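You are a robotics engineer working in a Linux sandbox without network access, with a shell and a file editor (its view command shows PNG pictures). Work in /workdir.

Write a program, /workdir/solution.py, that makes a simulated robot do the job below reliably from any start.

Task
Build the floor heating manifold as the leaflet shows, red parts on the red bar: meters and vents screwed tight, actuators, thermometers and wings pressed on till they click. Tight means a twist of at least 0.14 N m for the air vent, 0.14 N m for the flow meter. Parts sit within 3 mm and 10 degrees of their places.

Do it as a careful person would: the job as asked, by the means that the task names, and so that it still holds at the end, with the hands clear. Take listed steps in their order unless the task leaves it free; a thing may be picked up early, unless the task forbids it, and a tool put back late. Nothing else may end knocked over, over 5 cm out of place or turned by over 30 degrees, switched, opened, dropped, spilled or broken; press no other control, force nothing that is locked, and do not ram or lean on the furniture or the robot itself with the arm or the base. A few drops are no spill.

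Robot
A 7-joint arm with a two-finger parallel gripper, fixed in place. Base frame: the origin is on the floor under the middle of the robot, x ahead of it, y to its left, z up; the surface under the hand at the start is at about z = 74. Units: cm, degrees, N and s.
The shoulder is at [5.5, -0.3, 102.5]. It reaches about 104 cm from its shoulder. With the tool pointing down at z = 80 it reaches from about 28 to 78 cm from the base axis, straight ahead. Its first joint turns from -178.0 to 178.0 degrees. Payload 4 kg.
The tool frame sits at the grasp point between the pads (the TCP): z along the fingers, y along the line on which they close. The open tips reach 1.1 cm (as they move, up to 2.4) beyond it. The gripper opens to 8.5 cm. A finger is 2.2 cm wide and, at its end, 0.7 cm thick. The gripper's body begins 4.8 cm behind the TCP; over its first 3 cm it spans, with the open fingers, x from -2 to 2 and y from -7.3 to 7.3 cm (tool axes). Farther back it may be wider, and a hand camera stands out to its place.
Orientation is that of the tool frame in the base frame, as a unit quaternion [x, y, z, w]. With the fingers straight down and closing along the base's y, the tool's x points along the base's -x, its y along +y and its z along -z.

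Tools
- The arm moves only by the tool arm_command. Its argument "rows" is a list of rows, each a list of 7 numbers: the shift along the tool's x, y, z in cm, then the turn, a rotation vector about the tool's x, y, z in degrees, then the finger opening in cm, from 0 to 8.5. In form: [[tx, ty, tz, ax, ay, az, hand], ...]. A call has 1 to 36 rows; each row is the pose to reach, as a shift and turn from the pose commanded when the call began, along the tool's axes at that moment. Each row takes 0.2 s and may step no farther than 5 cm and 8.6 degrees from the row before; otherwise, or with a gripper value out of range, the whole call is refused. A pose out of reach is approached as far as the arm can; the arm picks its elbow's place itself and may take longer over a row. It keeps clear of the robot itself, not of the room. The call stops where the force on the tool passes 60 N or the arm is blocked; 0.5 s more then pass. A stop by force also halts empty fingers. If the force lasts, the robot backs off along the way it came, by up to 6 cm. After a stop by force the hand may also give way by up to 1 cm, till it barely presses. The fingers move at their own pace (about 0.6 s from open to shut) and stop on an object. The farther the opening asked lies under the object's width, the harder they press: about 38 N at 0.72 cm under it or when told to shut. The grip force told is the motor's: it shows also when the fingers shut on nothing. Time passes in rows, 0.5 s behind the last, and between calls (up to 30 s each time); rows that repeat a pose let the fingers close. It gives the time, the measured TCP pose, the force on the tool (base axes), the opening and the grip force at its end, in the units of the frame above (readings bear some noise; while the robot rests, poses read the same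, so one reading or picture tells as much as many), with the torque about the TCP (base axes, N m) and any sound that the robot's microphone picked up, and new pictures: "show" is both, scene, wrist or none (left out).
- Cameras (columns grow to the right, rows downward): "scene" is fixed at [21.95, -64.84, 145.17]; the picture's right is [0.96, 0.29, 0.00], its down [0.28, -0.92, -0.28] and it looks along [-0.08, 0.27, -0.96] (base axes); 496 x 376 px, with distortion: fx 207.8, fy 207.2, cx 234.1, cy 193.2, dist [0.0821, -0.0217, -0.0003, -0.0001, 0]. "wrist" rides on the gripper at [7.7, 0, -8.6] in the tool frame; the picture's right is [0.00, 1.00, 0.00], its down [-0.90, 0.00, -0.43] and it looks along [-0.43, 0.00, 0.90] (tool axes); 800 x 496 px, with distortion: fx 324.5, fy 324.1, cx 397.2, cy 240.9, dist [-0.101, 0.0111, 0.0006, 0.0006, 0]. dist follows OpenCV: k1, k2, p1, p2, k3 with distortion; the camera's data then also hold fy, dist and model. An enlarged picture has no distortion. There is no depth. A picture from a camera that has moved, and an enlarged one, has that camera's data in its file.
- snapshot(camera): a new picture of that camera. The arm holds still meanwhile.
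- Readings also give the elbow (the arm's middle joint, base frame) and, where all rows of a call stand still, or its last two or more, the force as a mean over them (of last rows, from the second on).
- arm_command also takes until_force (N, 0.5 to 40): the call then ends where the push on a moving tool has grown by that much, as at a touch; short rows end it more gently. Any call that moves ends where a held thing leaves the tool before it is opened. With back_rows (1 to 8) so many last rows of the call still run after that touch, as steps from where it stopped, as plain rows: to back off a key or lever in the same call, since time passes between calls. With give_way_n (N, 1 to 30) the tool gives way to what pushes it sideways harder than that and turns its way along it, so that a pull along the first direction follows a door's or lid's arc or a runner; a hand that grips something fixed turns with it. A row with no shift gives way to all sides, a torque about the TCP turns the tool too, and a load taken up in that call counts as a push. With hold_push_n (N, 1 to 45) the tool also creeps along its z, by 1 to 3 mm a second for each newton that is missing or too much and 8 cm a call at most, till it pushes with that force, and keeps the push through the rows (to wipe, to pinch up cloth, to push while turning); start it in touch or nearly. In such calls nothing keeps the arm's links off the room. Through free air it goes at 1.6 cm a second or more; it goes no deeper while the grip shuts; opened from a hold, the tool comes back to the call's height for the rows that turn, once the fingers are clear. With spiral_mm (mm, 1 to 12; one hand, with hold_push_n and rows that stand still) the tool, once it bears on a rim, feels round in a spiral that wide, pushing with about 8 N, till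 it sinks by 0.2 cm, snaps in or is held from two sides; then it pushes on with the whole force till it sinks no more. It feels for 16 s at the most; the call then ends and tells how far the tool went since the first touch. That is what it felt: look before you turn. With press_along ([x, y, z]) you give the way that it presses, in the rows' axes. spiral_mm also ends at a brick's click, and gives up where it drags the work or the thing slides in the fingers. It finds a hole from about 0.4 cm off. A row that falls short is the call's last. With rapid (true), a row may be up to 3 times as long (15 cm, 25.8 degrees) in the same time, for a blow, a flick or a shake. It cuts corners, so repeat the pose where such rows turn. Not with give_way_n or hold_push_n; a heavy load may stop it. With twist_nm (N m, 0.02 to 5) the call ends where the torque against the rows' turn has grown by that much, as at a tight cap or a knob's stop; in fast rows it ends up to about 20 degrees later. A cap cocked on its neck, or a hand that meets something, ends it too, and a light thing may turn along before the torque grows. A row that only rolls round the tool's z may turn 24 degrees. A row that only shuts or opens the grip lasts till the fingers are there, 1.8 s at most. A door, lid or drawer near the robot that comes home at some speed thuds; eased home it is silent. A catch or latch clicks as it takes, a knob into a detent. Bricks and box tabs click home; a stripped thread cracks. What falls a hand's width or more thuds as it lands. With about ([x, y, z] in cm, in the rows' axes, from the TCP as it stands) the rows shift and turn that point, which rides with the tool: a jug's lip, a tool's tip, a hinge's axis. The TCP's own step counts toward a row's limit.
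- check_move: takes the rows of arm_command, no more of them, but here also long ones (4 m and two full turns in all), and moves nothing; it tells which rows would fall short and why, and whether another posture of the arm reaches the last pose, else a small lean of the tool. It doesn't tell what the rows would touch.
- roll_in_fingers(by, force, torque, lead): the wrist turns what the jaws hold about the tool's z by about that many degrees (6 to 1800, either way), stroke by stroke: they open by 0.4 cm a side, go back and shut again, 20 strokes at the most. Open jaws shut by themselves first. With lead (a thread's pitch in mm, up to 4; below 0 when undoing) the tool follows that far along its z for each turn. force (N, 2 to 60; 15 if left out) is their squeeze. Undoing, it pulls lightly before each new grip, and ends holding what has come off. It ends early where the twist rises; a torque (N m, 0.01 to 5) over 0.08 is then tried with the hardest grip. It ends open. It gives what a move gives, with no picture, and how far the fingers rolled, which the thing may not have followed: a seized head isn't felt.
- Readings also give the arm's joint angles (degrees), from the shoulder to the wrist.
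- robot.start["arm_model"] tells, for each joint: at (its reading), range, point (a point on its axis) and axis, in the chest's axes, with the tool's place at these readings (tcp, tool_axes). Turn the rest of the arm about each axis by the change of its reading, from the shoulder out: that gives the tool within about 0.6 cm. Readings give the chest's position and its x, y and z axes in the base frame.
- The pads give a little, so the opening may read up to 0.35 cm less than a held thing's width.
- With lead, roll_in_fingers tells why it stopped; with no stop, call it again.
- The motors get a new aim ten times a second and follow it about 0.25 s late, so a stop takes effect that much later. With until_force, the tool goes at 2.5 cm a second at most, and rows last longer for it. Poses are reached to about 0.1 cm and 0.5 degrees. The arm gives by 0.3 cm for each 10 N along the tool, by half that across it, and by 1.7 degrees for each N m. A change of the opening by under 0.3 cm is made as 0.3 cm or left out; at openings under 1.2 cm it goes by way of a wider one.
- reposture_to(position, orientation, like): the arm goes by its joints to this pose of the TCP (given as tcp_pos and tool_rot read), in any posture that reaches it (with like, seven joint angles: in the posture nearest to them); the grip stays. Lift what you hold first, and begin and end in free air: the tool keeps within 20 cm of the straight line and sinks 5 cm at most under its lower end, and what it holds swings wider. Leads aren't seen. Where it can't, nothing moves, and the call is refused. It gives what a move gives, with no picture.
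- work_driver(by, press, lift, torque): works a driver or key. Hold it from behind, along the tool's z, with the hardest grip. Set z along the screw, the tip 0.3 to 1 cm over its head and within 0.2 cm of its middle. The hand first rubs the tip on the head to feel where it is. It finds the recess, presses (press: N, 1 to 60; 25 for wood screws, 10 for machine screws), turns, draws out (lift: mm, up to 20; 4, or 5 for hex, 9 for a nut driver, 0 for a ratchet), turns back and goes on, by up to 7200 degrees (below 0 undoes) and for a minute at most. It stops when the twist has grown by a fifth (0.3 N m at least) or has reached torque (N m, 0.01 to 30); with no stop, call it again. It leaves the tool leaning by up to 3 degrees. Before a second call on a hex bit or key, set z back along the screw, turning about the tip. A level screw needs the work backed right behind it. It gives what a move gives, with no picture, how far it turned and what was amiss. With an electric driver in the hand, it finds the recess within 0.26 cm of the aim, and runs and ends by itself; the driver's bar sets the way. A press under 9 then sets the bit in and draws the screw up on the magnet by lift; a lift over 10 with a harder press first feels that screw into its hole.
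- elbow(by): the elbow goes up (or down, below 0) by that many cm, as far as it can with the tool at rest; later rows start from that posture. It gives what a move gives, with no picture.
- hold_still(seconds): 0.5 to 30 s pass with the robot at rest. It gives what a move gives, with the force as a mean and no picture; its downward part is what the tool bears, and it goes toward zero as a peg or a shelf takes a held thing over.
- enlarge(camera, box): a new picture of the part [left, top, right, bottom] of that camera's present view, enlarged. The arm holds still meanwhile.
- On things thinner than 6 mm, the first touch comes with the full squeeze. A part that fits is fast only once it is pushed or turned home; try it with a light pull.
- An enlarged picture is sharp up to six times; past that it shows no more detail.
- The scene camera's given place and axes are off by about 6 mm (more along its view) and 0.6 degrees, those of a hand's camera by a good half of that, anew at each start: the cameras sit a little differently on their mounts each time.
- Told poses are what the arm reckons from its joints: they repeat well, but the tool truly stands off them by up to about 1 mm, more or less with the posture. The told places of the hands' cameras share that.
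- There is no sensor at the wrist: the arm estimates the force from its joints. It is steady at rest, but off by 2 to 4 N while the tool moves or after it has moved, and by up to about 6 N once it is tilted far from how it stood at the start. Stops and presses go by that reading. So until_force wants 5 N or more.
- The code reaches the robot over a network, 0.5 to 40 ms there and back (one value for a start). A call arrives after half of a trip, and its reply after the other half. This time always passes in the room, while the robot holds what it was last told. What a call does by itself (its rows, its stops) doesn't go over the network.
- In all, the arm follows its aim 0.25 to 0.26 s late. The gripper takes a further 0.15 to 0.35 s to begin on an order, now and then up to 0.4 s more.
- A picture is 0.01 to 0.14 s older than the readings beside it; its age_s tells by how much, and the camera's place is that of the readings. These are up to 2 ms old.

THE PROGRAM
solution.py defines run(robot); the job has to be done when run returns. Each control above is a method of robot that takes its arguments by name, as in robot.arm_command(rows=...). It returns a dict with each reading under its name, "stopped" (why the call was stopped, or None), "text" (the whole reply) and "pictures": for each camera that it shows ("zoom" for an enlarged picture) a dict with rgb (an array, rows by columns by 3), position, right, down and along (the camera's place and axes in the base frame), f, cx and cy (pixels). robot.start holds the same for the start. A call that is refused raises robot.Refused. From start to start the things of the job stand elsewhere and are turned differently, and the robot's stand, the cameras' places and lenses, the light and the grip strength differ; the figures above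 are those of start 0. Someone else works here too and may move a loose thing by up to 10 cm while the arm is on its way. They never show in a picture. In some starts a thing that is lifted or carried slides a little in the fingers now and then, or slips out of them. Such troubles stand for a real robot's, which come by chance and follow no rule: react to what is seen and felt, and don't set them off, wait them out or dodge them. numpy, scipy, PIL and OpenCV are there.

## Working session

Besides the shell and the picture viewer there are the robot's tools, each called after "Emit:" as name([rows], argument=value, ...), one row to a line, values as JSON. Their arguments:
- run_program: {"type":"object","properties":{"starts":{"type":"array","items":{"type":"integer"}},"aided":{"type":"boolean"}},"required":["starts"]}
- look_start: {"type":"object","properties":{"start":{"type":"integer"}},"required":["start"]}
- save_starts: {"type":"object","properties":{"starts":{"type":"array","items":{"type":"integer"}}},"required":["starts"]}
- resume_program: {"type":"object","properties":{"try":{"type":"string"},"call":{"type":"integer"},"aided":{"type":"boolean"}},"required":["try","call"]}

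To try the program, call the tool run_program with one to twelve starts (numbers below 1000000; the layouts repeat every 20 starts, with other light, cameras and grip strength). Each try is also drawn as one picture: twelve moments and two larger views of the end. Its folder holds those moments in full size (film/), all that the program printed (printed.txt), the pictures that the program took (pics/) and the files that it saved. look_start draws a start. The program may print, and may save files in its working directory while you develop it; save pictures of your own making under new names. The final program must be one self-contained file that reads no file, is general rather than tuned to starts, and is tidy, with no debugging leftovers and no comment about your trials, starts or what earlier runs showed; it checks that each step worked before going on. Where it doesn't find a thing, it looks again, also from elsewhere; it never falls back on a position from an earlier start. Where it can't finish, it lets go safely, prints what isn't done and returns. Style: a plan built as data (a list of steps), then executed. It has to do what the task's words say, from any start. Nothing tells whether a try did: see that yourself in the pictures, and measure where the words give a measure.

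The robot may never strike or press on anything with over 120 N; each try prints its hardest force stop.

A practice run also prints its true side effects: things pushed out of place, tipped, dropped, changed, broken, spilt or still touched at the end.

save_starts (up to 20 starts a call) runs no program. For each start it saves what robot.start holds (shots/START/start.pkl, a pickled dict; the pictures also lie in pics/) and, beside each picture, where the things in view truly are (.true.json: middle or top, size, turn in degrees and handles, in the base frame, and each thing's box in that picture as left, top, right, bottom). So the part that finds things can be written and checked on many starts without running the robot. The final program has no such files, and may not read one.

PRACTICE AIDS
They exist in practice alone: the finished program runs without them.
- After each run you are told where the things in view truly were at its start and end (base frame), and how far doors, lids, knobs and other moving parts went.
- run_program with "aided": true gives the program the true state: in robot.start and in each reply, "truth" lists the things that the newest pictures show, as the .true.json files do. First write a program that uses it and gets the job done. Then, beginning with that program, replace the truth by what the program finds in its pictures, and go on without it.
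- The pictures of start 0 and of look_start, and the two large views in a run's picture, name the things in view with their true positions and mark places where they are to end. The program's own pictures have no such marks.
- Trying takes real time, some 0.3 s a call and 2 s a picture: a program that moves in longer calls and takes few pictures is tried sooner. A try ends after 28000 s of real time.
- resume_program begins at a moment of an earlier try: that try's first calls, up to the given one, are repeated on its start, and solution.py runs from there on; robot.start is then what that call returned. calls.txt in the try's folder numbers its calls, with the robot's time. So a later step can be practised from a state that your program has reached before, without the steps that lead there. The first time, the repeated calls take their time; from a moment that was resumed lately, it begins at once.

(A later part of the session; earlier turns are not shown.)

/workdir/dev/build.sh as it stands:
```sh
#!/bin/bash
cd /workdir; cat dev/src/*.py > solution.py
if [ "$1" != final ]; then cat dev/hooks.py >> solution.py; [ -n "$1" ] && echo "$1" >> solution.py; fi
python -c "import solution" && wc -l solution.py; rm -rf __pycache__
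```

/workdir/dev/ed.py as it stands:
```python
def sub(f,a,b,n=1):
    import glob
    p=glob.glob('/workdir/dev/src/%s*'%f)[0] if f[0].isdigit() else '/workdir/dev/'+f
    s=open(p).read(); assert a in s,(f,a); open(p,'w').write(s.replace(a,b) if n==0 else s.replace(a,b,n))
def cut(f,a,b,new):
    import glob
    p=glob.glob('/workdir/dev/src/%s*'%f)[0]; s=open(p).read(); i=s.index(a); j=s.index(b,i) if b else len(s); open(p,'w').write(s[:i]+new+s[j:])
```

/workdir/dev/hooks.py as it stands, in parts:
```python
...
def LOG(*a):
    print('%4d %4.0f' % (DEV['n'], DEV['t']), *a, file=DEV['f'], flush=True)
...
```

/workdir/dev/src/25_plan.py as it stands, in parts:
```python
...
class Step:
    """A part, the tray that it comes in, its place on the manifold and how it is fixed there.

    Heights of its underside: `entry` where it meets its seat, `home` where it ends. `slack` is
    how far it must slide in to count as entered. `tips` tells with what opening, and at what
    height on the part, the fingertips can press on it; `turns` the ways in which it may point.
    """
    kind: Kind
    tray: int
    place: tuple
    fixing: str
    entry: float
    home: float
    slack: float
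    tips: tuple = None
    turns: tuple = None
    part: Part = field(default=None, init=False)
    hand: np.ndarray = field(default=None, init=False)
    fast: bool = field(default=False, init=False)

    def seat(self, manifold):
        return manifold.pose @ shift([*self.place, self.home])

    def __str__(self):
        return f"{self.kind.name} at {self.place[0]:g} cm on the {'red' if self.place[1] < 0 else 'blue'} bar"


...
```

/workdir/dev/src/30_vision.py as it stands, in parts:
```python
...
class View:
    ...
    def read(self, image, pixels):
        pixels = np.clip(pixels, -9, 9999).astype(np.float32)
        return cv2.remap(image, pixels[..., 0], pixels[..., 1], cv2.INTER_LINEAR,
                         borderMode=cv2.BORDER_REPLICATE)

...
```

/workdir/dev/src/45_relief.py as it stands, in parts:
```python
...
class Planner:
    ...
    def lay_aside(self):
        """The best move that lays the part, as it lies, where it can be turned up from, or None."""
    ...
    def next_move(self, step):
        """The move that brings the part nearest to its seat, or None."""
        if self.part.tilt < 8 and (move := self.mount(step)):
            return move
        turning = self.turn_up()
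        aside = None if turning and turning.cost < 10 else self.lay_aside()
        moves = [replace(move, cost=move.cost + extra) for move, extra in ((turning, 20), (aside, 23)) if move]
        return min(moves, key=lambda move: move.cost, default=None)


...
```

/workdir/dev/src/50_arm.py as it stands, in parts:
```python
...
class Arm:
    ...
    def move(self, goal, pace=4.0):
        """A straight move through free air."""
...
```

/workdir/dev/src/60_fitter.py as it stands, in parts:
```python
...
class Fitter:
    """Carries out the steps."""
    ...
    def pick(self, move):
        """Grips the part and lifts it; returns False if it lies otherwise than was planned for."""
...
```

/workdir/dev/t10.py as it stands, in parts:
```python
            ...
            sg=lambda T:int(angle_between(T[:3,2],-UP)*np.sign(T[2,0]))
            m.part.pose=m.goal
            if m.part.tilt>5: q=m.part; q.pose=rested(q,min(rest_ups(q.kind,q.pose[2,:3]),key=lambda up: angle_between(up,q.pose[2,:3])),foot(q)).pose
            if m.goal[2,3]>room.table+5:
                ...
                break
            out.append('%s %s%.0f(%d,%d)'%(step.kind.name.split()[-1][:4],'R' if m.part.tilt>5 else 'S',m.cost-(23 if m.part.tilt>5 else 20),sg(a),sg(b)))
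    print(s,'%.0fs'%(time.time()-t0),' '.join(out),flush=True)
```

```bash
cd /workdir; cat dev/src/60_fitter.py
```

```text
# ---------------------------------------------------------------------------------------------
# Finding things
# ---------------------------------------------------------------------------------------------

TABLE, NEEDLE = 74.0, 145.0


def read_dial(part, views):
    """Turns a thermometer's model about its axis, so that its needle lies on the one seen."""
    angles = np.arange(0, 360, 2)
    needle = np.linspace(0.4, 1.2, 9)[:, None] * EX + (part.kind.length + 0.03) * UP
    points, score = apply(part.pose @ turn(UP, angles), needle), np.zeros(len(angles))
    for view in views:
        if angle_between(view.origin - part.centre, part.pose[:3, 2]) < 65:
            u, v, _ = view.balanced()
            score += view.read(u - v if part.kind.colour == RED else -u - v, view.project(points)).mean(1)
    if score.any():
        part.pose = part.pose @ turn(UP, angles[gaussian_filter1d(score, 1.5, mode="wrap").argmax()] - NEEDLE)


class Scout:
    """Keeps the knowledge of the room up to date."""

    def __init__(self, arm, room, steps):
        self.arm, self.room, self.steps = arm, room, steps

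    def look_round(self, point, distance, elevation):
        views = [self.arm.look(point, distance, elevation, heading(point) + side) for side in (70, 180, 290)]
        return [view for view in views if view]

    def pan(self, height, reach):
        views, side = [], np.sign(self.arm.tool[1, 3]) or 1
        for azimuth in side * np.array([75, 37, 0, -37, -75]):
            place = self.arm.kinematics.shoulder * [1, 1, 0] + reach * level(azimuth) + height * UP
            with suppress(Trouble):
                self.arm.travel(shift(place) @ hand_down(azimuth + 180, -28))
                views.append(self.arm.photo([0, 0, *self.arm.camera["rgb"].shape[1::-1]]))
        self.arm.eye.tint = table_tint(views)
        return views

    def get_bearings(self):
        """Finds the big things, calibrates the camera on the manifold and lists the parts."""
        room, views = self.room, []
        for height, reach in ((113, 42), (118, 50), (113, 34)):
            views += self.pan(height, reach)
            room.manifold = find_manifold(views, room.table)
            room.leaflet = room.manifold and find_leaflet(views, room.manifold)
            if room.leaflet:
                break
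        else:
            raise Trouble("the manifold or its leaflet is not to be seen")
        self.calibrate(views)
        fit(views, [room.leaflet], [room.manifold], LEVEL, (2, 1), step=2)
        room.rag = find_rag(views, room.solids(), room.table)
        for colour in NAMES:
            room.trays[colour] = find_tray(views, colour, room.solids(), room.manifold.centre, 48, room.table)[0]
        for colour, tray in list(room.trays.items()):
            self.survey(tray.centre, 25, colour)

    def calibrate(self, wide_views):
        arm, room = self.arm, self.room
        top = room.manifold.centre + 4 * UP
        views = [view for view in wide_views if view.shows(room.manifold.centre, 40)]
        views += filter(None, [arm.look(top, distance, elevation, heading(top) + side) for distance, elevation, side
                               in ((31, 58, 90), (26, 86, 180), (33, 72, 180), (31, 58, 270))])
        if calibrate(views, room.manifold, room.table, 0.15) < 0.6:
            raise Trouble("the camera cannot be calibrated")
        room.table = self.feel_table()
        room.manifold.pose[2, 3] = room.table
        calibrate(views, room.manifold, room.table, 0.01)
        room.leaflet.pose[2, 3] = room.manifold.pose[2, 3] = room.table

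    def feel_table(self):
        """The table's height, from a touch on the rim of a port."""
        arm, manifold = self.arm, self.room.manifold
        rims = manifold.pose @ shift([0, -BAR, PORT_TOP + tip_reach(1.2)]) @ hand_down(np.arange(0, 360, 90))
        arm.set_fingers(1.2)
        arm.travel(raised(rims, 3))
        left = arm.lower(raised(arm.tool, -3.6), 1.2)
        arm.rise(4)
        arm.set_fingers(8.5)
        return manifold.pose[2, 3] + (left - 0.6 if 0.1 < left < 1.1 else 0)

    def survey(self, centre, half, tray=None):
        """Finds the loose parts round a place anew; a tray's colour limits it to that tray's set."""
        room, centre = self.room, np.r_[centre[:2], self.room.table + 1]
        views = self.look_round(centre, 22 + 0.85 * half, 60)
        if len(views) < 2:
            return
        for colour, known in room.trays.items():
            if np.linalg.norm(known.centre - centre) < 12:
                body, strength = find_tray(views, colour, [room.manifold, room.leaflet], known.centre, 12, room.table)
                room.trays[colour] = body if strength > 0.35 else known
        room.loose = [part for part in room.loose if np.abs(part.centre - centre).max() > half - 2
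                      or sum(view.shows(part.centre, 25) for view in views) < 2]
        wanted = Counter(step.kind for step in self.steps if step.part is None and tray in (None, step.tray))
        if tray is None:
            wanted -= Counter(part.kind for part in room.loose)
        found = find_parts(views, wanted, room.solids(), centre, half, room.table)
        for part in found:
            if part.kind in THERMOMETERS.values():
                read_dial(part, views)
        room.loose += found

    def search(self, step, last_seen):
        """Looks in ever more places till a part for this step is known."""
        room = self.room
        homes = [room.trays[step.tray].centre, room.manifold.centre, room.trays[RED + BLUE - step.tray].centre]
        places = [*last_seen, *homes, *(home + 19 * level(heading(home) + side)
                                        for home in homes for side in (0, 90, 180, 270))]
        for place in places:
            if any(part.kind is step.kind for part in room.loose):
                return
            self.survey(place, 20)
        raise Trouble("no such part is to be found")

    def confirm(self, part):
        """Measures a part again from where the hand is; returns whether it is still there."""
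        view, others = self.arm.close_up(part.centre, part.shape.radius + 2.5), self.room.solids(without=part)
        flat = min(angle_between(up, part.pose[2, :3]) for up in rest_ups(part.kind, part.pose[2, :3])) < 1
        spread = [0.4, 0.4, 0.01, 0.05, 0.05, 6] if flat else [0.4, 0.4, 0.1, 3, 3, 6]
        for wide in (False, True):
            guess, votes = replace(part), votes_without([view], others, 0.05)
            if wide:
                settle([view], votes, guess, [1.2, 1.2, 0, 0, 0, 15], 0.2)
            share = fit([view], [guess], others, spread, (0.4, 0.2, 0.1), step=0.15)
            got, most = support([view], votes, guess.shape, guess.pose, 0.15)
            if share > 0.55 and got[0] > 0.1 * most[0]:
                part.pose = guess.pose
                if part.kind in THERMOMETERS.values():
                    read_dial(part, [view])
                return True
        return False

    def measure_load(self):
        """Measures how the part sits in the fingers."""
        arm, load = self.arm, self.arm.load
        held = Part(load.shape, arm.tool @ load.pose, load.kind)
        view, axes = arm.close_up(held.centre, held.shape.radius + 1), arm.tool[:3, :3]
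        kept, slid = replace(held), replace(held)
        share = fit([view], [kept], (), [0.15, 0.03, 0.04, 0.1, 0.5, 0.5], (0.25, 0.1), axes, 0.1)
        if share < 0.8:
            settle([view], [view.votes], slid, [0.4, 0.4, 0.4, 6, 6, 6], 0.15)
            if fit([view], [slid], (), [0.4, 0.1, 0.4, 2, 10, 2], (0.4, 0.2, 0.1), axes, 0.1) > share + 0.12:
                kept = slid
        load.pose = inverse(arm.tool) @ kept.pose

    def measure_manifold(self, point, without=None):
        """Measures the manifold again near a point; returns the view, or None if it has gone."""
        arm, room = self.arm, self.room
        view = arm.close_up(point, 6.5)
        held = [Body(arm.load.shape, arm.tool @ arm.load.pose)] if arm.load else []
        guess = replace(room.manifold)
        share = fit([view], [guess], room.mounted + held, [0.5, 0.5, 0.005, 0.01, 0.01, 1], (0.5, 0.2, 0.1))
        if share < 0.5:
            return None
        room.move_manifold(guess.pose)
        return view

    def find_manifold_again(self):
        room = self.room
        views = self.look_round(room.manifold.centre, 42, 65)
        votes = [view.votes for view in views]
        attitudes = [turn(UP, heading(room.manifold.pose[:3, 0]) + yaw) for yaw in range(-45, 46, 5)]
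        places = ground_grid(room.manifold.pose[:3, 3], 13, 0.8, room.table).reshape(-1, 3)
        manifold = best_rated([rate_upright(views, votes, guess, [], 0.6)
                               for guess in scan(views, votes, MANIFOLD, attitudes, places, 0.8, 4, 2)], 0.35)
        if manifold is None:
            raise Trouble("the manifold is not to be seen")
        room.move_manifold(manifold.pose)

    def height_on_seat(self, step):
        """How far the step's part stands above its place, or None if it is not on its seat."""
        room, part = self.room, step.part
        view = self.measure_manifold(part.centre)
        if view is None:
            raise Trouble("the manifold has moved")
        view = self.arm.close_up(part.centre, part.shape.radius + 1.5)
        others, ratings = room.solids(without=part), []
        for height in (0, 0.35, 0.7, 1.1):
            guess = Body(part.shape, raised(part.pose, step.home + room.table - part.pose[2, 3] + height))
            share = fit([view], [guess], others, [0.03, 0.03, 0.3, 0.3, 0.3, 3], (0.25, 0.1), step=0.1)
            ratings.append((share, share, guess))
        best = best_rated(ratings, 0.5)
        return best and best.pose[2, 3] - room.table - step.home


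# ---------------------------------------------------------------------------------------------
# Doing the steps
# ---------------------------------------------------------------------------------------------

class Fitter:
    """Carries out the steps."""
    ATTEMPTS, TORQUE, LEAD = 10, 0.22, 1.2

    def __init__(self, robot, steps):
        self.room = Room(TABLE)
        self.arm = Arm(robot, self.room)
        self.scout = Scout(self.arm, self.room, steps)
        self.last_seen = []

    def carry_out(self, step):
        """Fetches and fixes one part, starting over where something goes wrong."""
        trouble = None
        for _ in range(self.ATTEMPTS):
            try:
                while step.part is None:
                    self.advance(step)
                self.make_fast(step)
                return
            except Trouble as error:
                trouble = error
                self.let_go()
        raise trouble

    def plan(self, step):
        """The best next move among all parts of the step's kind."""
        self.scout.search(step, self.last_seen)
        self.last_seen = []
        parts = [part for part in self.room.loose if part.kind is step.kind]
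        moves = []
        for part in sorted(parts, key=lambda part: part.tilt):
            if not any(move.cost < 20 for move in moves) or part.tilt < 8:
                moves += filter(None, [Planner(self.arm.kinematics, self.room, part).next_move(step)])
        if not moves:
            self.scout.survey(parts[0].centre, 12)
            raise Trouble("the part cannot be gripped where it lies")
        return min(moves, key=lambda move: move.cost)

    def advance(self, step):
        """Makes one move: the part is laid aside, turned upright or put on its seat."""
        move = self.plan(step)
        if self.pick(move):
            if move.goal[2, 3] > self.room.table + 5:
                self.put_on(step, move)
            else:
                self.set_down(move)

    def pick(self, move):
        """Grips the part and lifts it; returns False if it lies otherwise than was planned for."""
        arm, part, grasp = self.arm, move.part, move.grasp
        planned = part.pose
        arm.travel(raised(part.pose @ grasp.pose, HOVER))
        arm.set_fingers(grasp.opening)
        if not self.scout.confirm(part):
            self.scout.survey(part.centre, 15)
            raise Trouble("the part is not where it was")
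        change = untwist(inverse(planned) @ part.pose)
        if np.linalg.norm(change[:3]) > 0.6 or np.linalg.norm(change[3:]) > 8:
            return False
        goal = part.pose @ grasp.pose
        arm.move(raised(goal, HOVER))
        if arm.lower(goal, 0.6, 7) > 0.3:
            arm.rise(HOVER)
            self.scout.survey(part.centre, 12)
            raise Trouble("the fingers met something on the way to the part")
        arm.ease_off()
        arm.set_fingers(0)
        self.room.loose.remove(part)
        self.last_seen = [part.centre]
        held = inverse(arm.tool) @ part.pose
        held[1, 3] = inverse(grasp.pose)[1, 3]
        arm.load = Part(part.shape, held, part.kind)
        if abs(arm.gap - grasp.width) > 0.7:
            arm.set_fingers(grasp.opening)
            arm.load = None
            raise Trouble("the fingers missed the part")
        arm.rise(2)
        return True

    def carry(self, pose, sweep=0.0):
        """Brings the held part to a pose of the tool, and measures it there."""
        arm, gap = self.arm, self.arm.gap
        arm.travel(pose, sweep=sweep)
        if arm.gap < min(0.5, gap / 2):
            raise Trouble("the part slipped out")
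        self.scout.measure_load()

    def release(self, width):
        self.arm.ease_off()
        self.arm.set_fingers(width + RELEASE)
        load, self.arm.load = self.arm.load, None
        return Part(load.shape, self.arm.tool @ load.pose, load.kind)

    def set_down(self, move):
        arm, room = self.arm, self.room
        self.carry(raised(move.goal @ move.grasp.pose, 3))
        self.last_seen = [move.goal[:3, 3]]
        goal = move.goal @ inverse(arm.load.pose)
        if angle_between(move.goal[:3, 2], UP) > 1:
            goal = move.goal @ move.grasp.pose
        arm.move(raised(goal, 3))
        arm.lower(raised(goal, -0.4), 1.0)
        part = self.release(arm.gap)
        arm.rise(HOVER)
        up = min(rest_ups(part.kind, part.pose[2, :3]), key=lambda up: angle_between(up, part.pose[2, :3]))
        room.loose.append(let_down(rested(part, up, room.table), room.solids(), room.table))
        if part.tilt > 20 and not self.scout.confirm(room.loose[-1]):
            self.scout.survey(part.centre, 12)

    def put_on(self, step, move):
        """Sets the held part on its seat, pushes it on and lets go of it."""
        arm, room, depth = self.arm, self.room, step.entry - step.home
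        hold = inverse(step.seat(room.manifold)) @ move.goal
        sweep = STROKE / 2 if step.fixing == "screw" else 0
        for _ in range(3):
            self.carry(raised(step.seat(room.manifold) @ hold @ move.grasp.pose, depth + 3.5), sweep)
            self.last_seen = [step.seat(room.manifold)[:3, 3]]
            if self.scout.measure_manifold(self.last_seen[0] + depth * UP):
                break
            self.scout.find_manifold_again()
        goal = step.seat(room.manifold) @ hold @ inverse(arm.load.pose)
        arm.move(raised(goal, depth + 3))
        arm.clicked = False
        left = arm.lower(raised(goal, -0.1), depth + 0.6) - 0.1
        if left > depth - step.slack:
            arm.push(8, spiral_mm=3)
        if step.fixing in ("push", "click") and not arm.clicked:
            arm.push(33)
        step.part = self.release(arm.gap)
        step.part.pose = step.seat(room.manifold) @ hold
        step.hand, step.fast = hold @ move.grasp.pose, arm.clicked or step.fixing in ("lay", "push")
        room.mounted.append(step.part)

    def make_fast(self, step):
        """Screws or presses the part home if it is not yet, and checks that it is."""
        for _ in range(3):
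            if not step.fast:
                step.fast = self.screw(step) if step.fixing == "screw" else self.press(step)
            self.go_over(step, step.hand, step.kind.length + 2)
            height = self.scout.height_on_seat(step)
            if height is None:
                self.room.mounted.remove(step.part)
                step.part = None
                raise Trouble("the part is not on its seat")
            step.fast = step.fast and height < 0.25
            if step.fast:
                return
        raise Trouble("the part does not go home")

    def go_over(self, step, hand, height):
        """Brings the tool to a pose in the seat's frame, this much higher."""
        arm = self.arm
        goal = raised(step.seat(self.room.manifold) @ hand, height)
        miss = untwist(inverse(arm.tool) @ goal)
        if np.linalg.norm(miss[:2]) > 1 or np.linalg.norm(miss[3:]) > 12:
            arm.travel(goal)
        arm.move(goal)

    def screw(self, step):
        """Turns the part, stroke by stroke, till it is tight; returns whether it got so."""
        arm = self.arm
        arm.set_fingers(step.kind.grip.width + RELEASE)
        for stroke in range(26):
            self.go_over(step, step.hand, max(0.5 - 0.1 * self.LEAD * stroke * STROKE / 360, 0))
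            stopped = arm.call("roll_in_fingers", by=STROKE, force=20, torque=self.TORQUE, lead=self.LEAD)
            if stopped:
                return "twist" in stopped
        return False

    def press(self, step):
        """Presses on the part with the fingertips; returns whether that brought it home."""
        arm, kind = self.arm, step.kind
        self.go_over(step, step.hand, kind.length + 2)
        arm.set_fingers(step.tips[0])
        hand = step.hand.copy()
        hand[2, 3] = step.tips[1] + tip_reach(step.tips[0])
        top = step.seat(self.room.manifold) @ hand
        arm.lower(top, 1.2)
        arm.push(45)
        left = arm.tool[2, 3] - top[2, 3]
        arm.rise(5)
        arm.set_fingers(kind.grip.width + RELEASE)
        return arm.clicked or left < 0.1

    def let_go(self):
        """Puts down what the hand holds, and lifts the hand."""
        arm = self.arm
        if arm.load and arm.gap > 0.5:
            with suppress(Trouble):
                part = Part(arm.load.shape, arm.tool @ arm.load.pose, arm.load.kind)
                grasp = Grasp(inverse(arm.load.pose), arm.gap, arm.gap + RELEASE, 0)
                planner = Planner(arm.kinematics, self.room, part)
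                as_it_is = raised(shift(-part.centre) @ part.pose, part.centre[2] - foot(part))
                if move := planner.cheapest(planner.set_downs(grasp, as_it_is), planner.without):
                    self.set_down(move)
        with suppress(Trouble):
            if arm.load and arm.gap > 0.5:
                arm.lower(raised(arm.tool, self.room.table - arm.tool[2, 3]), 1.0)
                self.release(arm.gap)
            arm.load = None
            arm.rise(HOVER)


def run(robot):
    steps = leaflet_steps()
    fitter, done = Fitter(robot, steps), 0
    try:
        fitter.scout.get_bearings()
        for step in steps:
            fitter.carry_out(step)
            done += 1
    except Trouble as trouble:
        print(f"Stopped: {trouble}. Not done:", "; ".join(map(str, steps[done:])))
    fitter.let_go()
```

```bash
cd /workdir; ls runs | tail -8; cut -c1-230 runs/013_start5/log.txt | tail -75
```

```text
010_start6
010_start7
010_start9
011_start0
012_start5
013_start1
013_start13
013_start5
 144  358   . arm_ [48.09, -4.89, 84.53] F [1.2, -0.9, 0.3] Tz 0.15 g 3.46 j [ 0  0 42  4]
 145  359   . arm_ [48.2, -4.97, 84.67] F [0.6, -0.1, 1.2] Tz 0.07 g 3.46 j [ 1  0 42  3]
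 146  360   . arm_ [48.19, -4.97, 84.56] F [0.0, -1.8, -0.2] Tz 0.02 g 3.46 j [ 0  0 42  4]
 147  372   . roll ('by', 100) ('force', 20) ('torque', 0.22) ('lead', 1.2) [48.18, -4.97, 84.55] F [0.7, -1.2, 0.8] Tz 0.08 g 3.74 j [  9  -8  42 -23] fingers rolled: 21.0 strokes: 2 stopped: the twist at the wrist rose to the to
 148  373   . arm_ [48.18, -5.0, 91.62] F [0.4, -0.2, -0.4] Tz 0.0 g 3.43 j [ 11  -6  54 -25]
 149  376   . repo [48.18, -4.9, 92.69] F [0.5, -1.5, 0.2] Tz 0.03 g 3.43 j [ 1  0 56  4]
 150  376 MANIFOLD [0.92] moved [ 0.01 -0.01 -0.04] err [ 0.02 -0.01  0.05] tilt 0/0 yaw -88/-89.0
 151  376 SEAT 0.09 [0.95, 0.96, 0.99, 0.48] err [0.05 0.05 0.05] tilt 0/0 yaw -73/-114.0
 151  376 DONE flow meter at -5 cm on the red bar
 151  376 STEP flow meter at 0 cm on the red bar
 151  376 PLAN flow meter [64.89 34.72 75.66] tilt 80 -> [51.79 16.8  74.65] tilt 0 cost 25.6 w 2.4 o 4.0 lean -29 49
 152  383   . repo [65.48, 34.48, 83.26] F [2.4, -1.2, 1.7] Tz 0.12 g 3.43 j [-1 38 46 97]
 153  384   . arm_ [65.54, 34.55, 83.34] F [1.7, -0.7, 1.3] Tz 0.05 g 4.03 j [-1 38 46 97]
 154  384 CONFIRM True [0.98] moved [-0.02 -0.02  0.06] err [-0.03  0.11  0.12] tilt 79/79 yaw -109/1.0
 155  385   . arm_ [65.5, 34.49, 83.27] F [2.7, 0.5, 0.8] Tz 0.06 g 4.03 j [-2 37 46 98]
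 156  389   . arm_ ('until_force', 7) [65.56, 34.45, 77.34] F [1.1, -0.5, 2.2] Tz 0.29 g 4.03 j [ 0 39 41 93]
 157  390   . arm_ [65.56, 34.46, 77.34] F [1.1, -0.4, 2.3] Tz 0.28 g 2.48 j [ 0 39 41 93]
 158  390   . arm_ [65.49, 34.45, 79.36] F [2.4, -1.1, 0.1] Tz 0.15 g 2.48 j [-1 38 43 95]
 159  392   . arm_ [65.56, 34.47, 87.0] F [1.9, 0.0, 0.2] Tz 0.01 g 2.48 j [ -4  36  52 100]
 160  401   . repo [76.86, 53.12, 99.48] F [2.3, 0.3, -0.8] Tz 0.34 g 2.48 j [  3 -55 -18  67]
 161  408   . repo [51.63, 18.5, 86.44] F [2.9, -0.6, 2.7] Tz -0.01 g 2.48 j [  -2 -142  -91   37]
 162  409   . arm_ [51.71, 18.53, 80.25] F [2.1, -0.1, 4.7] Tz 0.02 g 2.48 j [  -3 -141  -87   34]
 163  410   . arm_ [51.62, 18.47, 80.36] F [2.5, -1.0, 3.2] Tz -0.02 g 2.48 j [  -3 -141  -87   34]
 164  410 LOAD [0.88] moved [-0.03 -0.01 -0.01] [-0.01  0.16 -0.3 ] err [-0.02  0.07  0.06] tilt 1/1 yaw 0/98.0
 165  411   . arm_ [51.63, 18.47, 80.34] F [2.6, -0.4, 2.9] Tz -0.13 g 2.48 j [  -3 -141  -86   33]
 166  414   . arm_ ('until_force', 6.0) [51.66, 18.58, 77.36] F [2.9, -0.4, 4.3] Tz -0.02 g 2.48 j [  -3 -141  -85   31] stopped in row 10: the force on the tool changed by as much as was ask
 167  415   . arm_ [51.66, 18.54, 77.51] F [1.7, -0.3, 2.1] Tz -0.03 g 2.48 j [  -3 -141  -85   32]
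 168  416   . arm_ [51.67, 18.56, 77.55] F [1.8, -0.3, 3.0] Tz -0.05 g 3.46 j [  -3 -141  -85   32]
 169  417   . arm_ [51.63, 18.57, 83.55] F [1.7, -0.7, 3.3] Tz 0.0 g 3.46 j [  -4 -141  -89   35]
 169  417 PLAN flow meter [51.82 16.86 77.7 ] tilt 0 -> [48.29 -9.94 81.  ] tilt 0 cost 4.0 w 2.4 o 4.0 lean 0 0
 170  418   . arm_ [51.6, 18.55, 85.31] F [2.0, -1.2, 2.9] Tz 0.05 g 3.46 j [  -4 -141  -91   36]
 171  421   . repo [77.96, 26.75, 93.64] F [2.9, -0.2, 1.1] Tz 0.23 g 3.46 j [ -3 -94 -44  24]
 171  421 CRASH Traceback (most recent call last):
  File "solution.py", line 2159, in run
    try: _run(Spy(robot))
         ~~~~^^^^^^^^^^^^
  File "solution.py", line 2081, in run
    fitter.carry_out(step)
    ~~~~~~~~~~~~~~~~^^^^^^
  File "solution.py", line 2119, in g
    try: r = f(self, *a, **k)
             ~^^^^^^^^^^^^^^^
  File "solution.py", line 1888, in carry_out
    self.advance(step)
    ~~~~~~~~~~~~^^^^^^
  File "solution.py", line 2119, in g
    try: r = f(self, *a, **k)
             ~^^^^^^^^^^^^^^^
  File "solution.py", line 1913, in advance
    if self.pick(move):
       ~~~~~~~~~^^^^^^
  File "solution.py", line 1923, in pick
    arm.travel(raised(part.pose @ grasp.pose, HOVER))
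    ~~~~~~~~~~^^^^^^^^^^^^^^^^^^^^^^^^^^^^^^^^^^^^^^^
  File "solution.py", line 2119, in g
    try: r = f(self, *a, **k)
             ~^^^^^^^^^^^^^^^
  File "solution.py", line 1621, in travel
    if any(self.swing(pose, posture, relief, *detour) for detour in self.DETOURS):
       ~~~^^^^^^^^^^^^^^^^^^^^^^^^^^^^^^^^^^^^^^^^^^^^^^^^^^^^^^^^^^^^^^^^^^^^^^^
  File "solution.py", line 1621, in <genexpr>
    if any(self.swing(pose, posture, relief, *detour) for detour in self.DETOURS):
           ~~~~~~~~~~^^^^^^^^^^^^^^^^^^^^^^^^^^^^^^^^
  File "solution.py", line 1645, in swing
    stopped = self.call("reposture_to", position=places[index].tolist(), like=path[index].tolist(),
                        orientation=Rotation.from_matrix(tools[index, :3, :3]).as_quat().tolist())
  File "solution.py", line 1558, in call
    self.reply = getattr(self.robot, control)(**arguments)
                 ~~~~~~~~~~~~~~~~~~~~~~~~~~~~^^^^^^^^^^^^^
  File "solution.py", line 2101, in f
    if DEV['t'] > DEV.get('limit', 3500): raise TimeoutError('dev limit')
                                          ^^^^^^^^^^^^^^^^^^^^^^^^^^^^^^^
TimeoutError: dev limit

 171  421 END cpu 29 rss 291
```

View /workdir/start0/pics/000_scene.png

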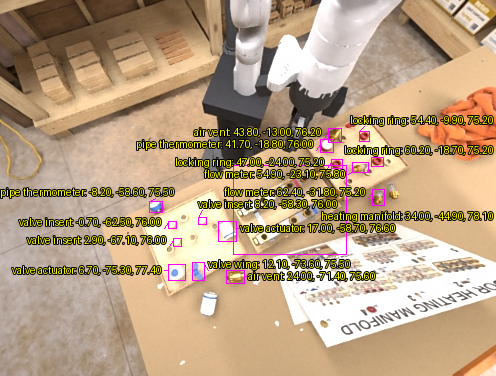

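```bash
cd /workdir; cut -c1-210 runs/013_start5/log.txt | sed -n '1,110p' | awk 'NR<=34 || (NR>34 && NR<=85)'
```

```text
   1    7   . repo [16.87, -40.57, 112.99] F [2.9, -0.8, 2.7] Tz -0.11 g 8.5 j [ 3  0 55  0]
   3   10   . repo [39.6, -25.28, 113.01] F [2.6, -1.6, 1.3] Tz 0.14 g 8.5 j [-2 -1 55  1]
   5   12   . repo [48.04, 0.05, 113.01] F [2.2, -1.4, 0.4] Tz 0.15 g 8.5 j [-2  0 55  0]
   7   14   . repo [39.5, 25.35, 113.0] F [1.4, -0.1, -1.0] Tz 0.21 g 8.5 j [-1  0 55  1]
   8   15   . arm_ [39.58, 25.21, 113.0] F [0.9, -0.5, 0.5] Tz 0.2 g 8.5 j [-1  0 55  0]
   9   16   . arm_ [39.52, 25.31, 113.02] F [0.0, -0.2, 0.3] Tz 0.15 g 8.5 j [-1  0 55  0]
  11   18   . repo [16.81, 40.59, 112.99] F [0.3, -1.8, -0.2] Tz 0.06 g 8.5 j [-3 -1 55  1]
  13   26   . repo [49.31, 1.96, 101.75] F [2.0, 0.6, 3.0] Tz 0.08 g 8.5 j [ 1 28 75 -6]
  14   26   . arm_ [49.28, 2.04, 101.76] F [2.3, -0.2, 3.3] Tz 0.06 g 8.5 j [ 1 28 75 -7]
  16   29   . repo [46.23, -6.26, 97.93] F [0.0, -0.7, 1.3] Tz 0.18 g 8.5 j [ 3 -2 47  3]
  18   30   . repo [40.46, -5.45, 102.35] F [2.0, -0.2, 0.8] Tz 0.16 g 8.5 j [ 3 -1 36  3]
  20   33   . repo [47.05, -15.08, 101.85] F [0.6, 0.0, -0.2] Tz 0.06 g 8.5 j [  1 -28  77   8]
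  22   38   . arm_ [47.03, -15.05, 101.86] F [0.5, -0.1, -0.3] Tz 0.04 g 1.15 j [  1 -28  77   8]
  23   40   . repo [48.23, -9.92, 87.16] F [0.9, -1.5, 1.7] Tz 0.15 g 1.15 j [ 0  0 48 15]
  24   41   . arm_ [48.39, -9.93, 87.29] F [0.5, -1.2, 0.9] Tz 0.11 g 1.15 j [ 0  0 47 15]
  25   41   . arm_ [48.26, -9.93, 87.19] F [-1.0, -1.0, 0.6] Tz 0.17 g 1.15 j [ 0  0 48 15]
  26   45   . arm_ ('until_force', 6.0) [48.23, -9.87, 84.24] F [-0.1, -0.1, 2.0] Tz 0.04 g 1.15 j [ 0  0 43 14] stopped in row 10: the force on the tool changed by as much as was ask
  27   46   . arm_ [48.26, -9.87, 88.3] F [0.7, -0.7, 0.3] Tz -0.03 g 1.15 j [ 0  0 50 15]
  28   47   . arm_ [48.28, -9.87, 88.25] F [0.4, -0.7, 0.2] Tz 0.06 g 8.47 j [ 0  0 50 15]
  28   47 CAL table 74.05 [-0.24  0.12  0.55 -0.22  0.27  0.18] err [-0.    0.03  0.05] tilt 0/0 yaw -88/-88.0
  29   55   . repo [42.3, 34.07, 106.74] F [1.8, -1.3, 1.7] Tz 0.0 g 8.47 j [-1 22 91 29]
  31   58   . repo [66.8, 22.28, 121.96] F [2.9, -0.3, 1.4] Tz 0.2 g 8.47 j [ 1 64 46  5]
  32   61   . repo [63.53, 20.61, 124.58] F [2.1, -0.5, 0.2] Tz 0.32 g 8.47 j [  0 101   1 -14]
  33   64   . repo [38.03, 11.54, 104.05] F [0.9, -0.1, 0.1] Tz 0.1 g 8.47 j [ -1 150 -45 -46]
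  35   68   . repo [56.99, 3.89, 101.42] F [-1.3, 0.2, -0.5] Tz -0.09 g 8.47 j [  3 147 -98 -78]
  36   68 SURVEY [50.46 24.57 74.8 ] (25, 1) 9 [('vent', 42, 30, 90), ('ther', 40, 22, 0), ('mete', 55, 36, 97), ('mete', 65, 35, 80), ('wing', 67, 18, 101), ('ring', 55, 31, 0), ('ring', 51, 30, 0), ('ring', 4
  37   78   . repo [89.31, -2.91, 117.84] F [1.9, -0.6, 0.0] Tz 0.45 g 8.47 j [  3 106 -37 -50]
  38   82   . repo [84.11, -32.07, 121.4] F [4.1, 0.2, 4.4] Tz -0.19 g 8.47 j [  0  68  26 -23]
  39   86   . repo [55.11, -26.0, 105.63] F [1.2, -1.4, 2.8] Tz -0.04 g 8.47 j [-1 27 88  4]
  41   89   . repo [51.25, -51.63, 118.07] F [2.6, -0.3, 3.4] Tz 0.01 g 8.47 j [ -1  64  46 -17]
  42   91   . repo [46.71, -51.98, 119.16] F [4.2, 0.5, 4.1] Tz -0.14 g 8.47 j [ -3 104   4 -40]
  43   94   . repo [31.94, -32.42, 102.46] F [2.2, -0.8, 1.7] Tz 0.13 g 8.47 j [  8 140 -38 -60]
  45   99   . repo [35.21, -49.58, 104.07] F [1.3, -1.5, -0.1] Tz 0.3 g 8.47 j [   5  147  -97 -146]
  46   99 SURVEY [ 50.53 -40.44  74.8 ] (25, 2) 18 [('actu', 45, -50, 90), ('actu', 60, -39, 90), ('actu', 58, -32, 0), ('vent', 39, -40, 0), ('ther', 51, -51, 2), ('wing', 67, -45, 101), ('inse', 58, -47, 0), 
  46   99 STEP flow meter at -5 cm on the red bar
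  46   99 PLAN flow meter [58.08 24.57 77.71] tilt 0 -> [48.13 -4.91 81.  ] tilt 0 cost 2.3 w 2.4 o 4.0 lean 0 0
  47  108   . repo [78.45, -36.43, 128.85] F [2.7, 0.4, 0.7] Tz 0.2 g 8.47 j [  1 100 -44 -98]
  48  112   . repo [89.85, -15.81, 119.82] F [3.9, 1.2, 2.2] Tz -0.05 g 8.47 j [  2  46   7 -47]
  49  115   . repo [58.07, 24.56, 84.87] F [1.5, -0.5, 0.6] Tz -0.02 g 8.47 j [ 0  0 60 -1]
  50  116   . arm_ [58.07, 24.59, 84.15] F [-0.1, -0.9, 0.5] Tz 0.11 g 8.47 j [ 0  0 58 -2]
  51  117   . arm_ [58.09, 24.56, 84.29] F [-0.2, -0.6, 0.4] Tz 0.1 g 8.47 j [ 0  0 60 -1]
  52  118   . arm_ [58.09, 24.56, 84.28] F [-0.2, -0.5, 0.4] Tz 0.1 g 3.99 j [ 0  0 60 -1]
  53  118 CONFIRM True [0.96] moved [-0.11 -0.07  0.  ] err [-0.03 -0.    0.02] tilt 0/0 yaw -46/-90.0
  54  119   . arm_ [57.98, 24.48, 84.26] F [0.9, -0.7, 2.4] Tz 0.07 g 3.99 j [ 0  0 59 -1]
  55  123   . arm_ ('until_force', 7) [57.99, 24.48, 78.21] F [1.0, -0.7, 1.0] Tz 0.16 g 3.99 j [ 0  0 51 -1]
  56  124   . arm_ [57.99, 24.48, 78.21] F [0.9, -0.8, 0.9] Tz 0.14 g 2.48 j [ 0  0 51 -1]
  57  125   . arm_ [57.93, 24.49, 80.17] F [0.6, -0.9, -0.8] Tz 0.01 g 2.48 j [ 0  0 54 -1]
  58  126   . arm_ [57.96, 24.49, 87.36] F [0.0, -0.7, -1.1] Tz 0.06 g 2.48 j [ 0  0 63 -1]
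  59  128   . repo [48.1, -4.9, 90.59] F [0.5, 0.3, -1.7] Tz 0.14 g 2.48 j [ 0  0 53  4]
  60  129   . arm_ [48.14, -4.94, 88.76] F [0.4, -0.8, -0.7] Tz 0.15 g 2.48 j [ 0  0 49  4]
  61  130   . arm_ [48.2, -4.86, 88.95] F [0.0, -1.3, -0.3] Tz 0.16 g 2.48 j [ 0  0 49  4]
  62  130   . arm_ [48.16, -4.91, 88.9] F [1.0, 0.3, 0.1] Tz 0.11 g 2.48 j [ 0  0 50  3]
  63  130 LOAD [0.94] moved [-0.   -0.03 -0.04] [0.   0.27 0.  ] err [0.04 0.01 0.04] tilt 0/1 yaw -74/-118.0
  64  130 MANIFOLD [0.88] moved [0.02 0.03 0.04] err [0.03 0.01 0.05] tilt 0/0 yaw -88/-88.0
  65  131   . arm_ [48.08, -4.98, 88.31] F [-0.5, 0.2, -0.1] Tz 0.01 g 2.48 j [ 0  0 48  4]
  66  132   . arm_ [48.25, -5.0, 88.3] F [0.2, -1.4, -0.2] Tz 0.1 g 2.48 j [ 0  0 49  4]
  67  133   . arm_ [48.17, -4.92, 88.28] F [-0.2, -1.0, -0.1] Tz 0.06 g 2.48 j [ 0  0 49  4]
  68  136   . arm_ ('until_force', 6.0) [48.14, -4.99, 85.08] F [0.7, -0.9, 1.4] Tz 0.02 g 2.48 j [ 0  0 43  4] stopped in row 9: the force on the tool changed by as much as was aske
  69  137   . arm_ [48.15, -4.98, 85.09] F [1.0, -0.8, 2.2] Tz 0.02 g 3.46 j [ 0  0 43  4]
  70  138   . arm_ [48.14, -4.99, 85.08] F [0.7, -0.8, 2.3] Tz 0.03 g 3.46 j [ 0  0 43  4]
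  71  145   . roll ('by', 100) ('force', 20) ('torque', 0.22) ('lead', 1.2) [48.2, -4.95, 85.05] F [0.1, -0.7, 0.6] Tz 0.11 g 3.74 j [ 28 -20  46 -77] fingers rolled: 100.0 strokes: 2
  72  147   . arm_ [48.17, -4.98, 91.69] F [0.9, -0.4, -0.4] Tz 0.04 g 3.46 j [ 31 -15  56 -81]
  73  152   . repo [48.17, -4.97, 91.64] F [-0.1, -0.5, 0.7] Tz 0.02 g 3.46 j [ 2 -1 54  4]
  74  152   . arm_ [48.16, -4.9, 84.94] F [-0.2, -0.5, 1.7] Tz 0.12 g 3.46 j [ 2 -1 43  4]
  75  153   . arm_ [48.16, -4.94, 85.02] F [0.6, 0.3, 1.2] Tz 0.07 g 3.46 j [ 2 -1 43  5]
  76  154   . arm_ [48.2, -4.92, 85.14] F [-0.6, -0.8, 0.8] Tz 0.06 g 3.46 j [ 2 -1 44  4]
  77  155   . arm_ [48.12, -5.0, 84.99] F [0.6, -0.3, 0.2] Tz 0.01 g 3.46 j [ 2 -1 43  4]
  78  155   . arm_ [48.19, -4.87, 84.99] F [0.1, -1.5, 0.0] Tz -0.06 g 3.46 j [ 2 -1 43  4]
  79  156   . arm_ [48.12, -4.93, 85.08] F [0.7, -1.8, -1.1] Tz 0.01 g 3.46 j [ 2 -1 44  5]
  80  164   . roll ('by', 100) ('force', 20) ('torque', 0.22) ('lead', 1.2) [48.2, -4.92, 85.05] F [0.8, 0.4, -0.7] Tz 0.07 g 3.74 j [ 29 -21  46 -76] fingers rolled: 100.0 strokes: 2
  81  165   . arm_ [48.2, -4.96, 91.65] F [1.1, -0.3, 0.1] Tz 0.05 g 3.43 j [ 32 -16  56 -80]
  82  170   . repo [48.11, -4.94, 91.61] F [0.4, -0.2, 0.5] Tz 0.09 g 3.43 j [ 0  0 54  4]
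  83  171   . arm_ [48.22, -4.92, 84.96] F [-0.3, 0.7, 1.0] Tz 0.12 g 3.43 j [ 0  0 43  4]
  84  172   . arm_ [48.2, -4.94, 85.05] F [-0.2, 0.5, 0.9] Tz 0.12 g 3.43 j [ 0  0 43  4]
  85  179   . roll ('by', 100) ('force', 20) ('torque', 0.22) ('lead', 1.2) [48.19, -4.92, 85.04] F [0.2, -0.6, 0.9] Tz 0.04 g 3.74 j [ 28 -20  45 -77] fingers rolled: 100.0 strokes: 2
  86  180   . arm_ [48.2, -4.98, 91.63] F [0.7, -1.4, -0.2] Tz 0.09 g 3.46 j [ 31 -16  56 -81]
  87  185   . repo [48.12, -4.93, 91.57] F [0.1, -1.0, 0.4] Tz 0.16 g 3.46 j [ 0  0 54  4]
  88  186   . arm_ [48.19, -4.95, 84.92] F [0.3, -0.7, 0.5] Tz 0.07 g 3.46 j [ 0  0 43  4]
  89  194   . roll ('by', 100) ('force', 20) ('torque', 0.22) ('lead', 1.2) [48.18, -4.97, 84.96] F [1.4, -0.5, 1.6] Tz 0.04 g 3.74 j [ 28 -20  45 -77] fingers rolled: 100.0 strokes: 2
  90  195   . arm_ [48.2, -4.99, 91.67] F [0.6, -0.3, 0.2] Tz 0.07 g 3.43 j [ 31 -16  56 -81]
  91  200   . repo [48.17, -4.95, 91.59] F [0.5, -0.8, 0.6] Tz 0.06 g 3.43 j [ 2 -1 54  4]
  92  201   . arm_ [48.16, -4.89, 84.88] F [0.2, -0.3, 1.3] Tz 0.09 g 3.43 j [ 2 -1 43  4]
  93  209   . roll ('by', 100) ('force', 20) ('torque', 0.22) ('lead', 1.2) [48.19, -4.96, 84.88] F [0.5, -0.9, 1.1] Tz 0.05 g 3.74 j [ 29 -21  46 -76] fingers rolled: 100.0 strokes: 2
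  94  210   . arm_ [48.18, -4.97, 91.72] F [0.7, -1.0, 1.0] Tz 0.01 g 3.43 j [ 32 -16  56 -80]
  95  215   . repo [48.13, -4.92, 91.61] F [0.2, -0.7, 0.3] Tz 0.1 g 3.46 j [ 1  0 54  4]
```

```bash
cd /workdir; cat >> dev/hooks.py <<'EOF'
_carry_out = Fitter.carry_out
def _co(s, st):
    try: _carry_out(s, st)
    except Trouble as e: LOG('FAILED', st, e); print('FAILED', st, e)
Fitter.carry_out = _co
EOF
sed -i 's/^def run(robot):\n    DEV/XX/' dev/hooks.py; dev/build.sh; (timeout 500 python dev/t10.py 0 1 2 4 6 7 > /tmp/a.txt 2>&1 &) ; timeout 500 python dev/t10.py 9 12 13 14 16 18; sleep 20; cat /tmp/a.txt
```

```text
2189 solution.py
9 47s mete R5(0,0) mete S8(-46,49) mete R6(0,0) mete S9(51,-45) mete R8(0,0) mete S9(-37,59) mete M6 inse S3(20,19) vent S7(-40,49) vent R6(0,0) vent S7(45,-45) actu R8(11,11) actu S6(-40,49) actu R13(23,23) actu S6(-40,49) wing R12(0,0) wing R8(0,0) wing R8(0,0) wing R8(0,0) wing R12(0,0) wing S12(55,-45)
12 45s mete R5(0,0) mete S9(-41,54) mete R7(0,0) mete S8(-41,54) mete M6 mete R7(11,11) mete S8(52,-45) mete M6 vent S7(-35,54) vent S7(-25,64) actu S2(10,9) actu S7(-35,54) actu S7(40,-50) ther S1(10,9) wing R9(0,0) wing R8(0,0) wing R8(0,0) wing R8(0,0) wing R15(23,23) wing R8(0,0) wing R8(0,0) wing R8(0,0)
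13 33s mete S8(51,-45) mete S8(-42,54) mete M6 mete R9(11,11) mete S8(-42,54) mete M6 vent S8(42,-45) vent R7(0,0) vent S5(-45,44) actu R5(0,0) actu S6(-40,49) actu S9(45,-45) ther S2(14,-30) wing R9(0,0) wing S8(60,-40) wing R12(0,0) wing S11(55,-45)
14 38s mete S7(-29,49) mete R5(0,0) mete S9(-36,59) mete M7 mete R7(0,0) mete S9(-42,54) mete M7 ring M6 ring S2(9,9) inse S7(-39,49) vent R4(0,0) vent S5(-39,49) vent R6(0,0) vent S5(45,-45) actu S8(40,-50) actu S7(-35,54) wing R11(11,11) wing S8(60,-40) wing R9(0,0) wing S10(56,-45)
16 46s mete R7(0,0) mete S10(-42,54) mete R8(0,0) mete S8(-37,59) mete R8(11,11) mete S8(-36,59) mete M6 inse S4(20,19) vent S8(-30,59) vent R7(11,11) vent S5(-45,44) actu S9(50,-40) actu R8(0,0) actu S6(-44,44) actu R13(23,23) actu S6(-40,49) wing S11(-46,54) wing S1(9,9)
18 42s mete R10(0,0) mete S9(-37,59) mete R10(11,11) mete S9(-36,59) mete M7 mete R13(11,11) mete S9(-36,59) mete M6 ring S5(20,19) inse S2(9,9) vent S6(44,-45) vent S8(-45,44) actu S3(10,9) actu S8(-34,54) actu S8(49,-40) wing R8(0,0) wing R8(0,0) wing R8(0,0) wing R8(0,0) wing R10(0,0) wing S10(56,-45)
0 44s mete R6(0,0) mete S8(-42,54) mete S9(52,-45) mete R6(0,0) mete S8(51,-45) vent R5(0,0) vent S5(-44,44) vent R6(11,11) vent S6(-44,44) actu S2(9,9) actu R5(0,0) actu S6(45,-45) actu R9(23,23) actu S6(-44,44) ther S2(-24,19) wing R10(0,0) wing S9(-45,54) wing R13(11,11) wing S11(55,-45)
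1 61s mete R8(0,0) mete R6(0,0) mete R6(0,0) mete R6(0,0) mete R6(0,0) mete R6(0,0) mete R6(0,0) mete R6(0,0) mete R6(0,0) mete R6(0,0) mete R6(0,0) mete R6(0,0) ring S3(9,9) vent S6(-35,54) vent S8(-35,54) wing R8(0,0) wing S10(55,-45) wing S15(-41,59)
2 43s mete R5(0,0) mete S9(-37,59) mete S9(-37,59) mete R9(11,11) mete S7(-42,54) inse S2(10,9) inse S3(9,9) vent S7(-34,54) vent R5(0,0) vent S5(-44,44) actu S2(20,19) actu R5(0,0) actu S6(45,-45) actu S7(-40,49) wing R9(0,0) wing R8(0,0) wing S9(61,-40) wing S15(-45,54)
4 47s mete S6(51,-45) mete R5(0,0) mete S7(52,-45) mete R6(23,23) mete S6(-42,54) mete M6 ring S2(10,9) vent R5(0,0) vent S6(-39,49) actu R5(0,0) actu S6(44,-45) actu R5(11,11) actu S6(45,-45) actu R7(11,11) actu S6(45,-45) ther S2(14,-30) wing R9(0,0) wing S8(60,-40) wing R13(11,11) wing S10(55,-45)
6 34s mete R6(0,0) mete S8(-41,54) mete R8(11,11) mete S9(-42,54) mete M7 mete R12(11,11) mete S8(-42,54) vent R4(0,0) vent S5(-39,49) vent R7(11,11) vent S6(44,-45) wing R9(0,0) wing R8(0,0) wing R8(0,0) wing R8(0,0) wing R8(0,0) wing R8(0,0) wing R8(0,0) wing R8(0,0)
7 38s mete R6(0,0) mete S8(51,-45) mete R5(0,0) mete S9(-37,59) mete M6 mete R9(11,11) mete S8(-41,54) mete M6 inse S3(1,-10) actu R4(0,0) actu S6(-45,44) actu S6(-40,49) actu R6(11,11) actu S6(-45,44) wing R10(0,0) wing S8(61,-40)
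```

```bash
cd /workdir; cat > /tmp/e1.py <<'EOF'
exec(open('/workdir/dev/ed.py').read())
cut('45','        aside = None if turning and turning.cost < 10','        return min(moves, key=lambda move: move.cost, default=None)','''        aside = None if turning and turning.cost < 12 else self.lay_aside()
        extras = ((turning, 20), (aside, 26 + 2 * step.moves))
        moves = [replace(move, cost=move.cost + extra) for move, extra in extras if move]
''')
sub('25','''    fast: bool = field(default=False, init=False)
''','''    fast: bool = field(default=False, init=False)
    moves: int = field(default=0, init=False)
''')
sub('60','''        if self.pick(move):
''','''        if self.pick(move):
            step.moves += 1
''')
sub('t10.py','            m.part.pose=m.goal\n','            m.part.pose=m.goal; ex=26+2*step.moves; step.moves+=1\n')
sub('t10.py','(23 if m.part.tilt>5','(ex if m.part.tilt>5')
EOF
python /tmp/e1.py; (timeout 500 python dev/t10.py 0 1 2 4 6 7 > /tmp/a.txt 2>&1 &) ; timeout 500 python dev/t10.py 9 12 13 14 16 18; sleep 10; cat /tmp/a.txt
```

```text
9 38s mete S10(-41,54) mete R6(0,0) mete S9(51,-45) mete R8(0,0) mete S9(-37,59) mete M6 inse S3(20,19) vent S7(-40,49) vent R6(0,0) vent S7(45,-45) actu R8(11,11) actu S6(-40,49) actu R13(23,23) actu S6(-40,49) wing R12(0,0) wing S11(-40,59) wing R12(0,0) wing S12(55,-45)
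12 34s mete R5(0,0) mete S9(-41,54) mete R7(0,0) mete S8(-41,54) mete M6 mete R7(11,11) mete S8(52,-45) mete M6 vent S7(-35,54) vent S7(-25,64) actu S2(10,9) actu S7(-35,54) actu S7(40,-50) ther S1(10,9) wing S14(-40,59) wing R15(23,23) wing S12(-41,59)
13 27s mete S8(51,-45) mete S8(-42,54) mete M6 mete R9(11,11) mete S8(-42,54) mete M6 vent S8(42,-45) vent S11(-25,64) actu S9(45,-45) actu R5(0,0) actu S6(-40,49) ther S2(14,-30) wing S14(56,-45) wing S16(-32,54)
14 31s mete S7(-29,49) mete R5(0,0) mete S9(-36,59) mete M7 mete S12(-37,59) mete M7 ring M6 ring S2(9,9) inse S7(-39,49) vent R4(0,0) vent S5(-39,49) vent R6(0,0) vent S5(45,-45) actu S8(40,-50) actu S7(-35,54) wing R11(11,11) wing S8(60,-40) wing R9(0,0) wing S10(56,-45)
16 41s mete S12(-47,49) mete R6(0,0) mete S8(-37,59) mete M6 mete S13(-41,54) inse S4(20,19) vent S8(-30,59) vent R7(11,11) vent S5(-45,44) actu S9(50,-40) actu R8(0,0) actu S6(-44,44) actu R13(23,23) actu S6(-40,49) wing S11(-46,54) wing S1(9,9)
18 38s mete R10(0,0) mete S9(-37,59) mete R10(11,11) mete S9(-36,59) mete M7 mete R13(11,11) mete S9(-36,59) mete M6 ring S5(20,19) inse S2(9,9) vent S6(44,-45) vent S8(-45,44) actu S3(10,9) actu S8(-34,54) actu S8(49,-40) wing R8(0,0) wing S11(56,-45) wing R10(0,0) wing S10(56,-45)
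0 35s mete S9(52,-45) mete S12(-42,54) mete M7 mete S11(51,-45) mete M6 vent R5(0,0) vent S5(-44,44) vent R6(11,11) vent S6(-44,44) actu S2(9,9) actu S11(-41,49) actu R9(23,23) actu S6(-44,44) ther S2(-24,19) wing R10(0,0) wing S9(-45,54) wing R13(11,11) wing S11(55,-45)
1 24s mete S11(-47,49) mete S12(-27,54) mete M6 mete R10(0,0) mete S8(-42,54) ring S3(9,9) vent S6(-35,54) vent S8(-35,54) wing R8(0,0) wing S10(-45,54) wing S15(-41,59)
2 37s mete S9(-37,59) mete S10(-42,54) mete M6 mete R9(11,11) mete S7(-42,54) inse S2(10,9) inse S3(9,9) vent S7(-34,54) vent R5(0,0) vent S5(-44,44) actu S2(20,19) actu R5(0,0) actu S6(45,-45) actu S7(-40,49) wing S13(-46,54) wing S15(-45,54)
4 35s mete S6(51,-45) mete S11(-32,64) mete M6 mete R6(23,23) mete S6(-42,54) mete M6 ring S2(10,9) vent R5(0,0) vent S6(-39,49) actu S12(44,-45) actu R5(11,11) actu S6(45,-45) actu R7(11,11) actu S6(45,-45) ther S2(14,-30) wing R9(0,0) wing S8(60,-40) wing R13(11,11) wing S10(55,-45)
6 31s mete R6(0,0) mete S8(-41,54) mete R8(11,11) mete S9(-42,54) mete M7 mete R12(11,11) mete S8(-42,54) vent R4(0,0) vent S5(-39,49) vent R7(11,11) vent S6(44,-45) wing R9(0,0) wing S12(-40,59) wing S13(-45,54)
7 36s mete S10(52,-45) mete R6(0,0) mete S8(51,-45) mete R9(11,11) mete S8(-41,54) mete M6 inse S3(1,-10) actu S7(45,-45) actu R4(0,0) actu S6(-45,44) actu R6(11,11) actu S6(-45,44) wing R10(0,0) wing S8(61,-40)
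```

```bash
cd /workdir; dev/build.sh "DEV['limit']=3000"
```

```text
2193 solution.py
```

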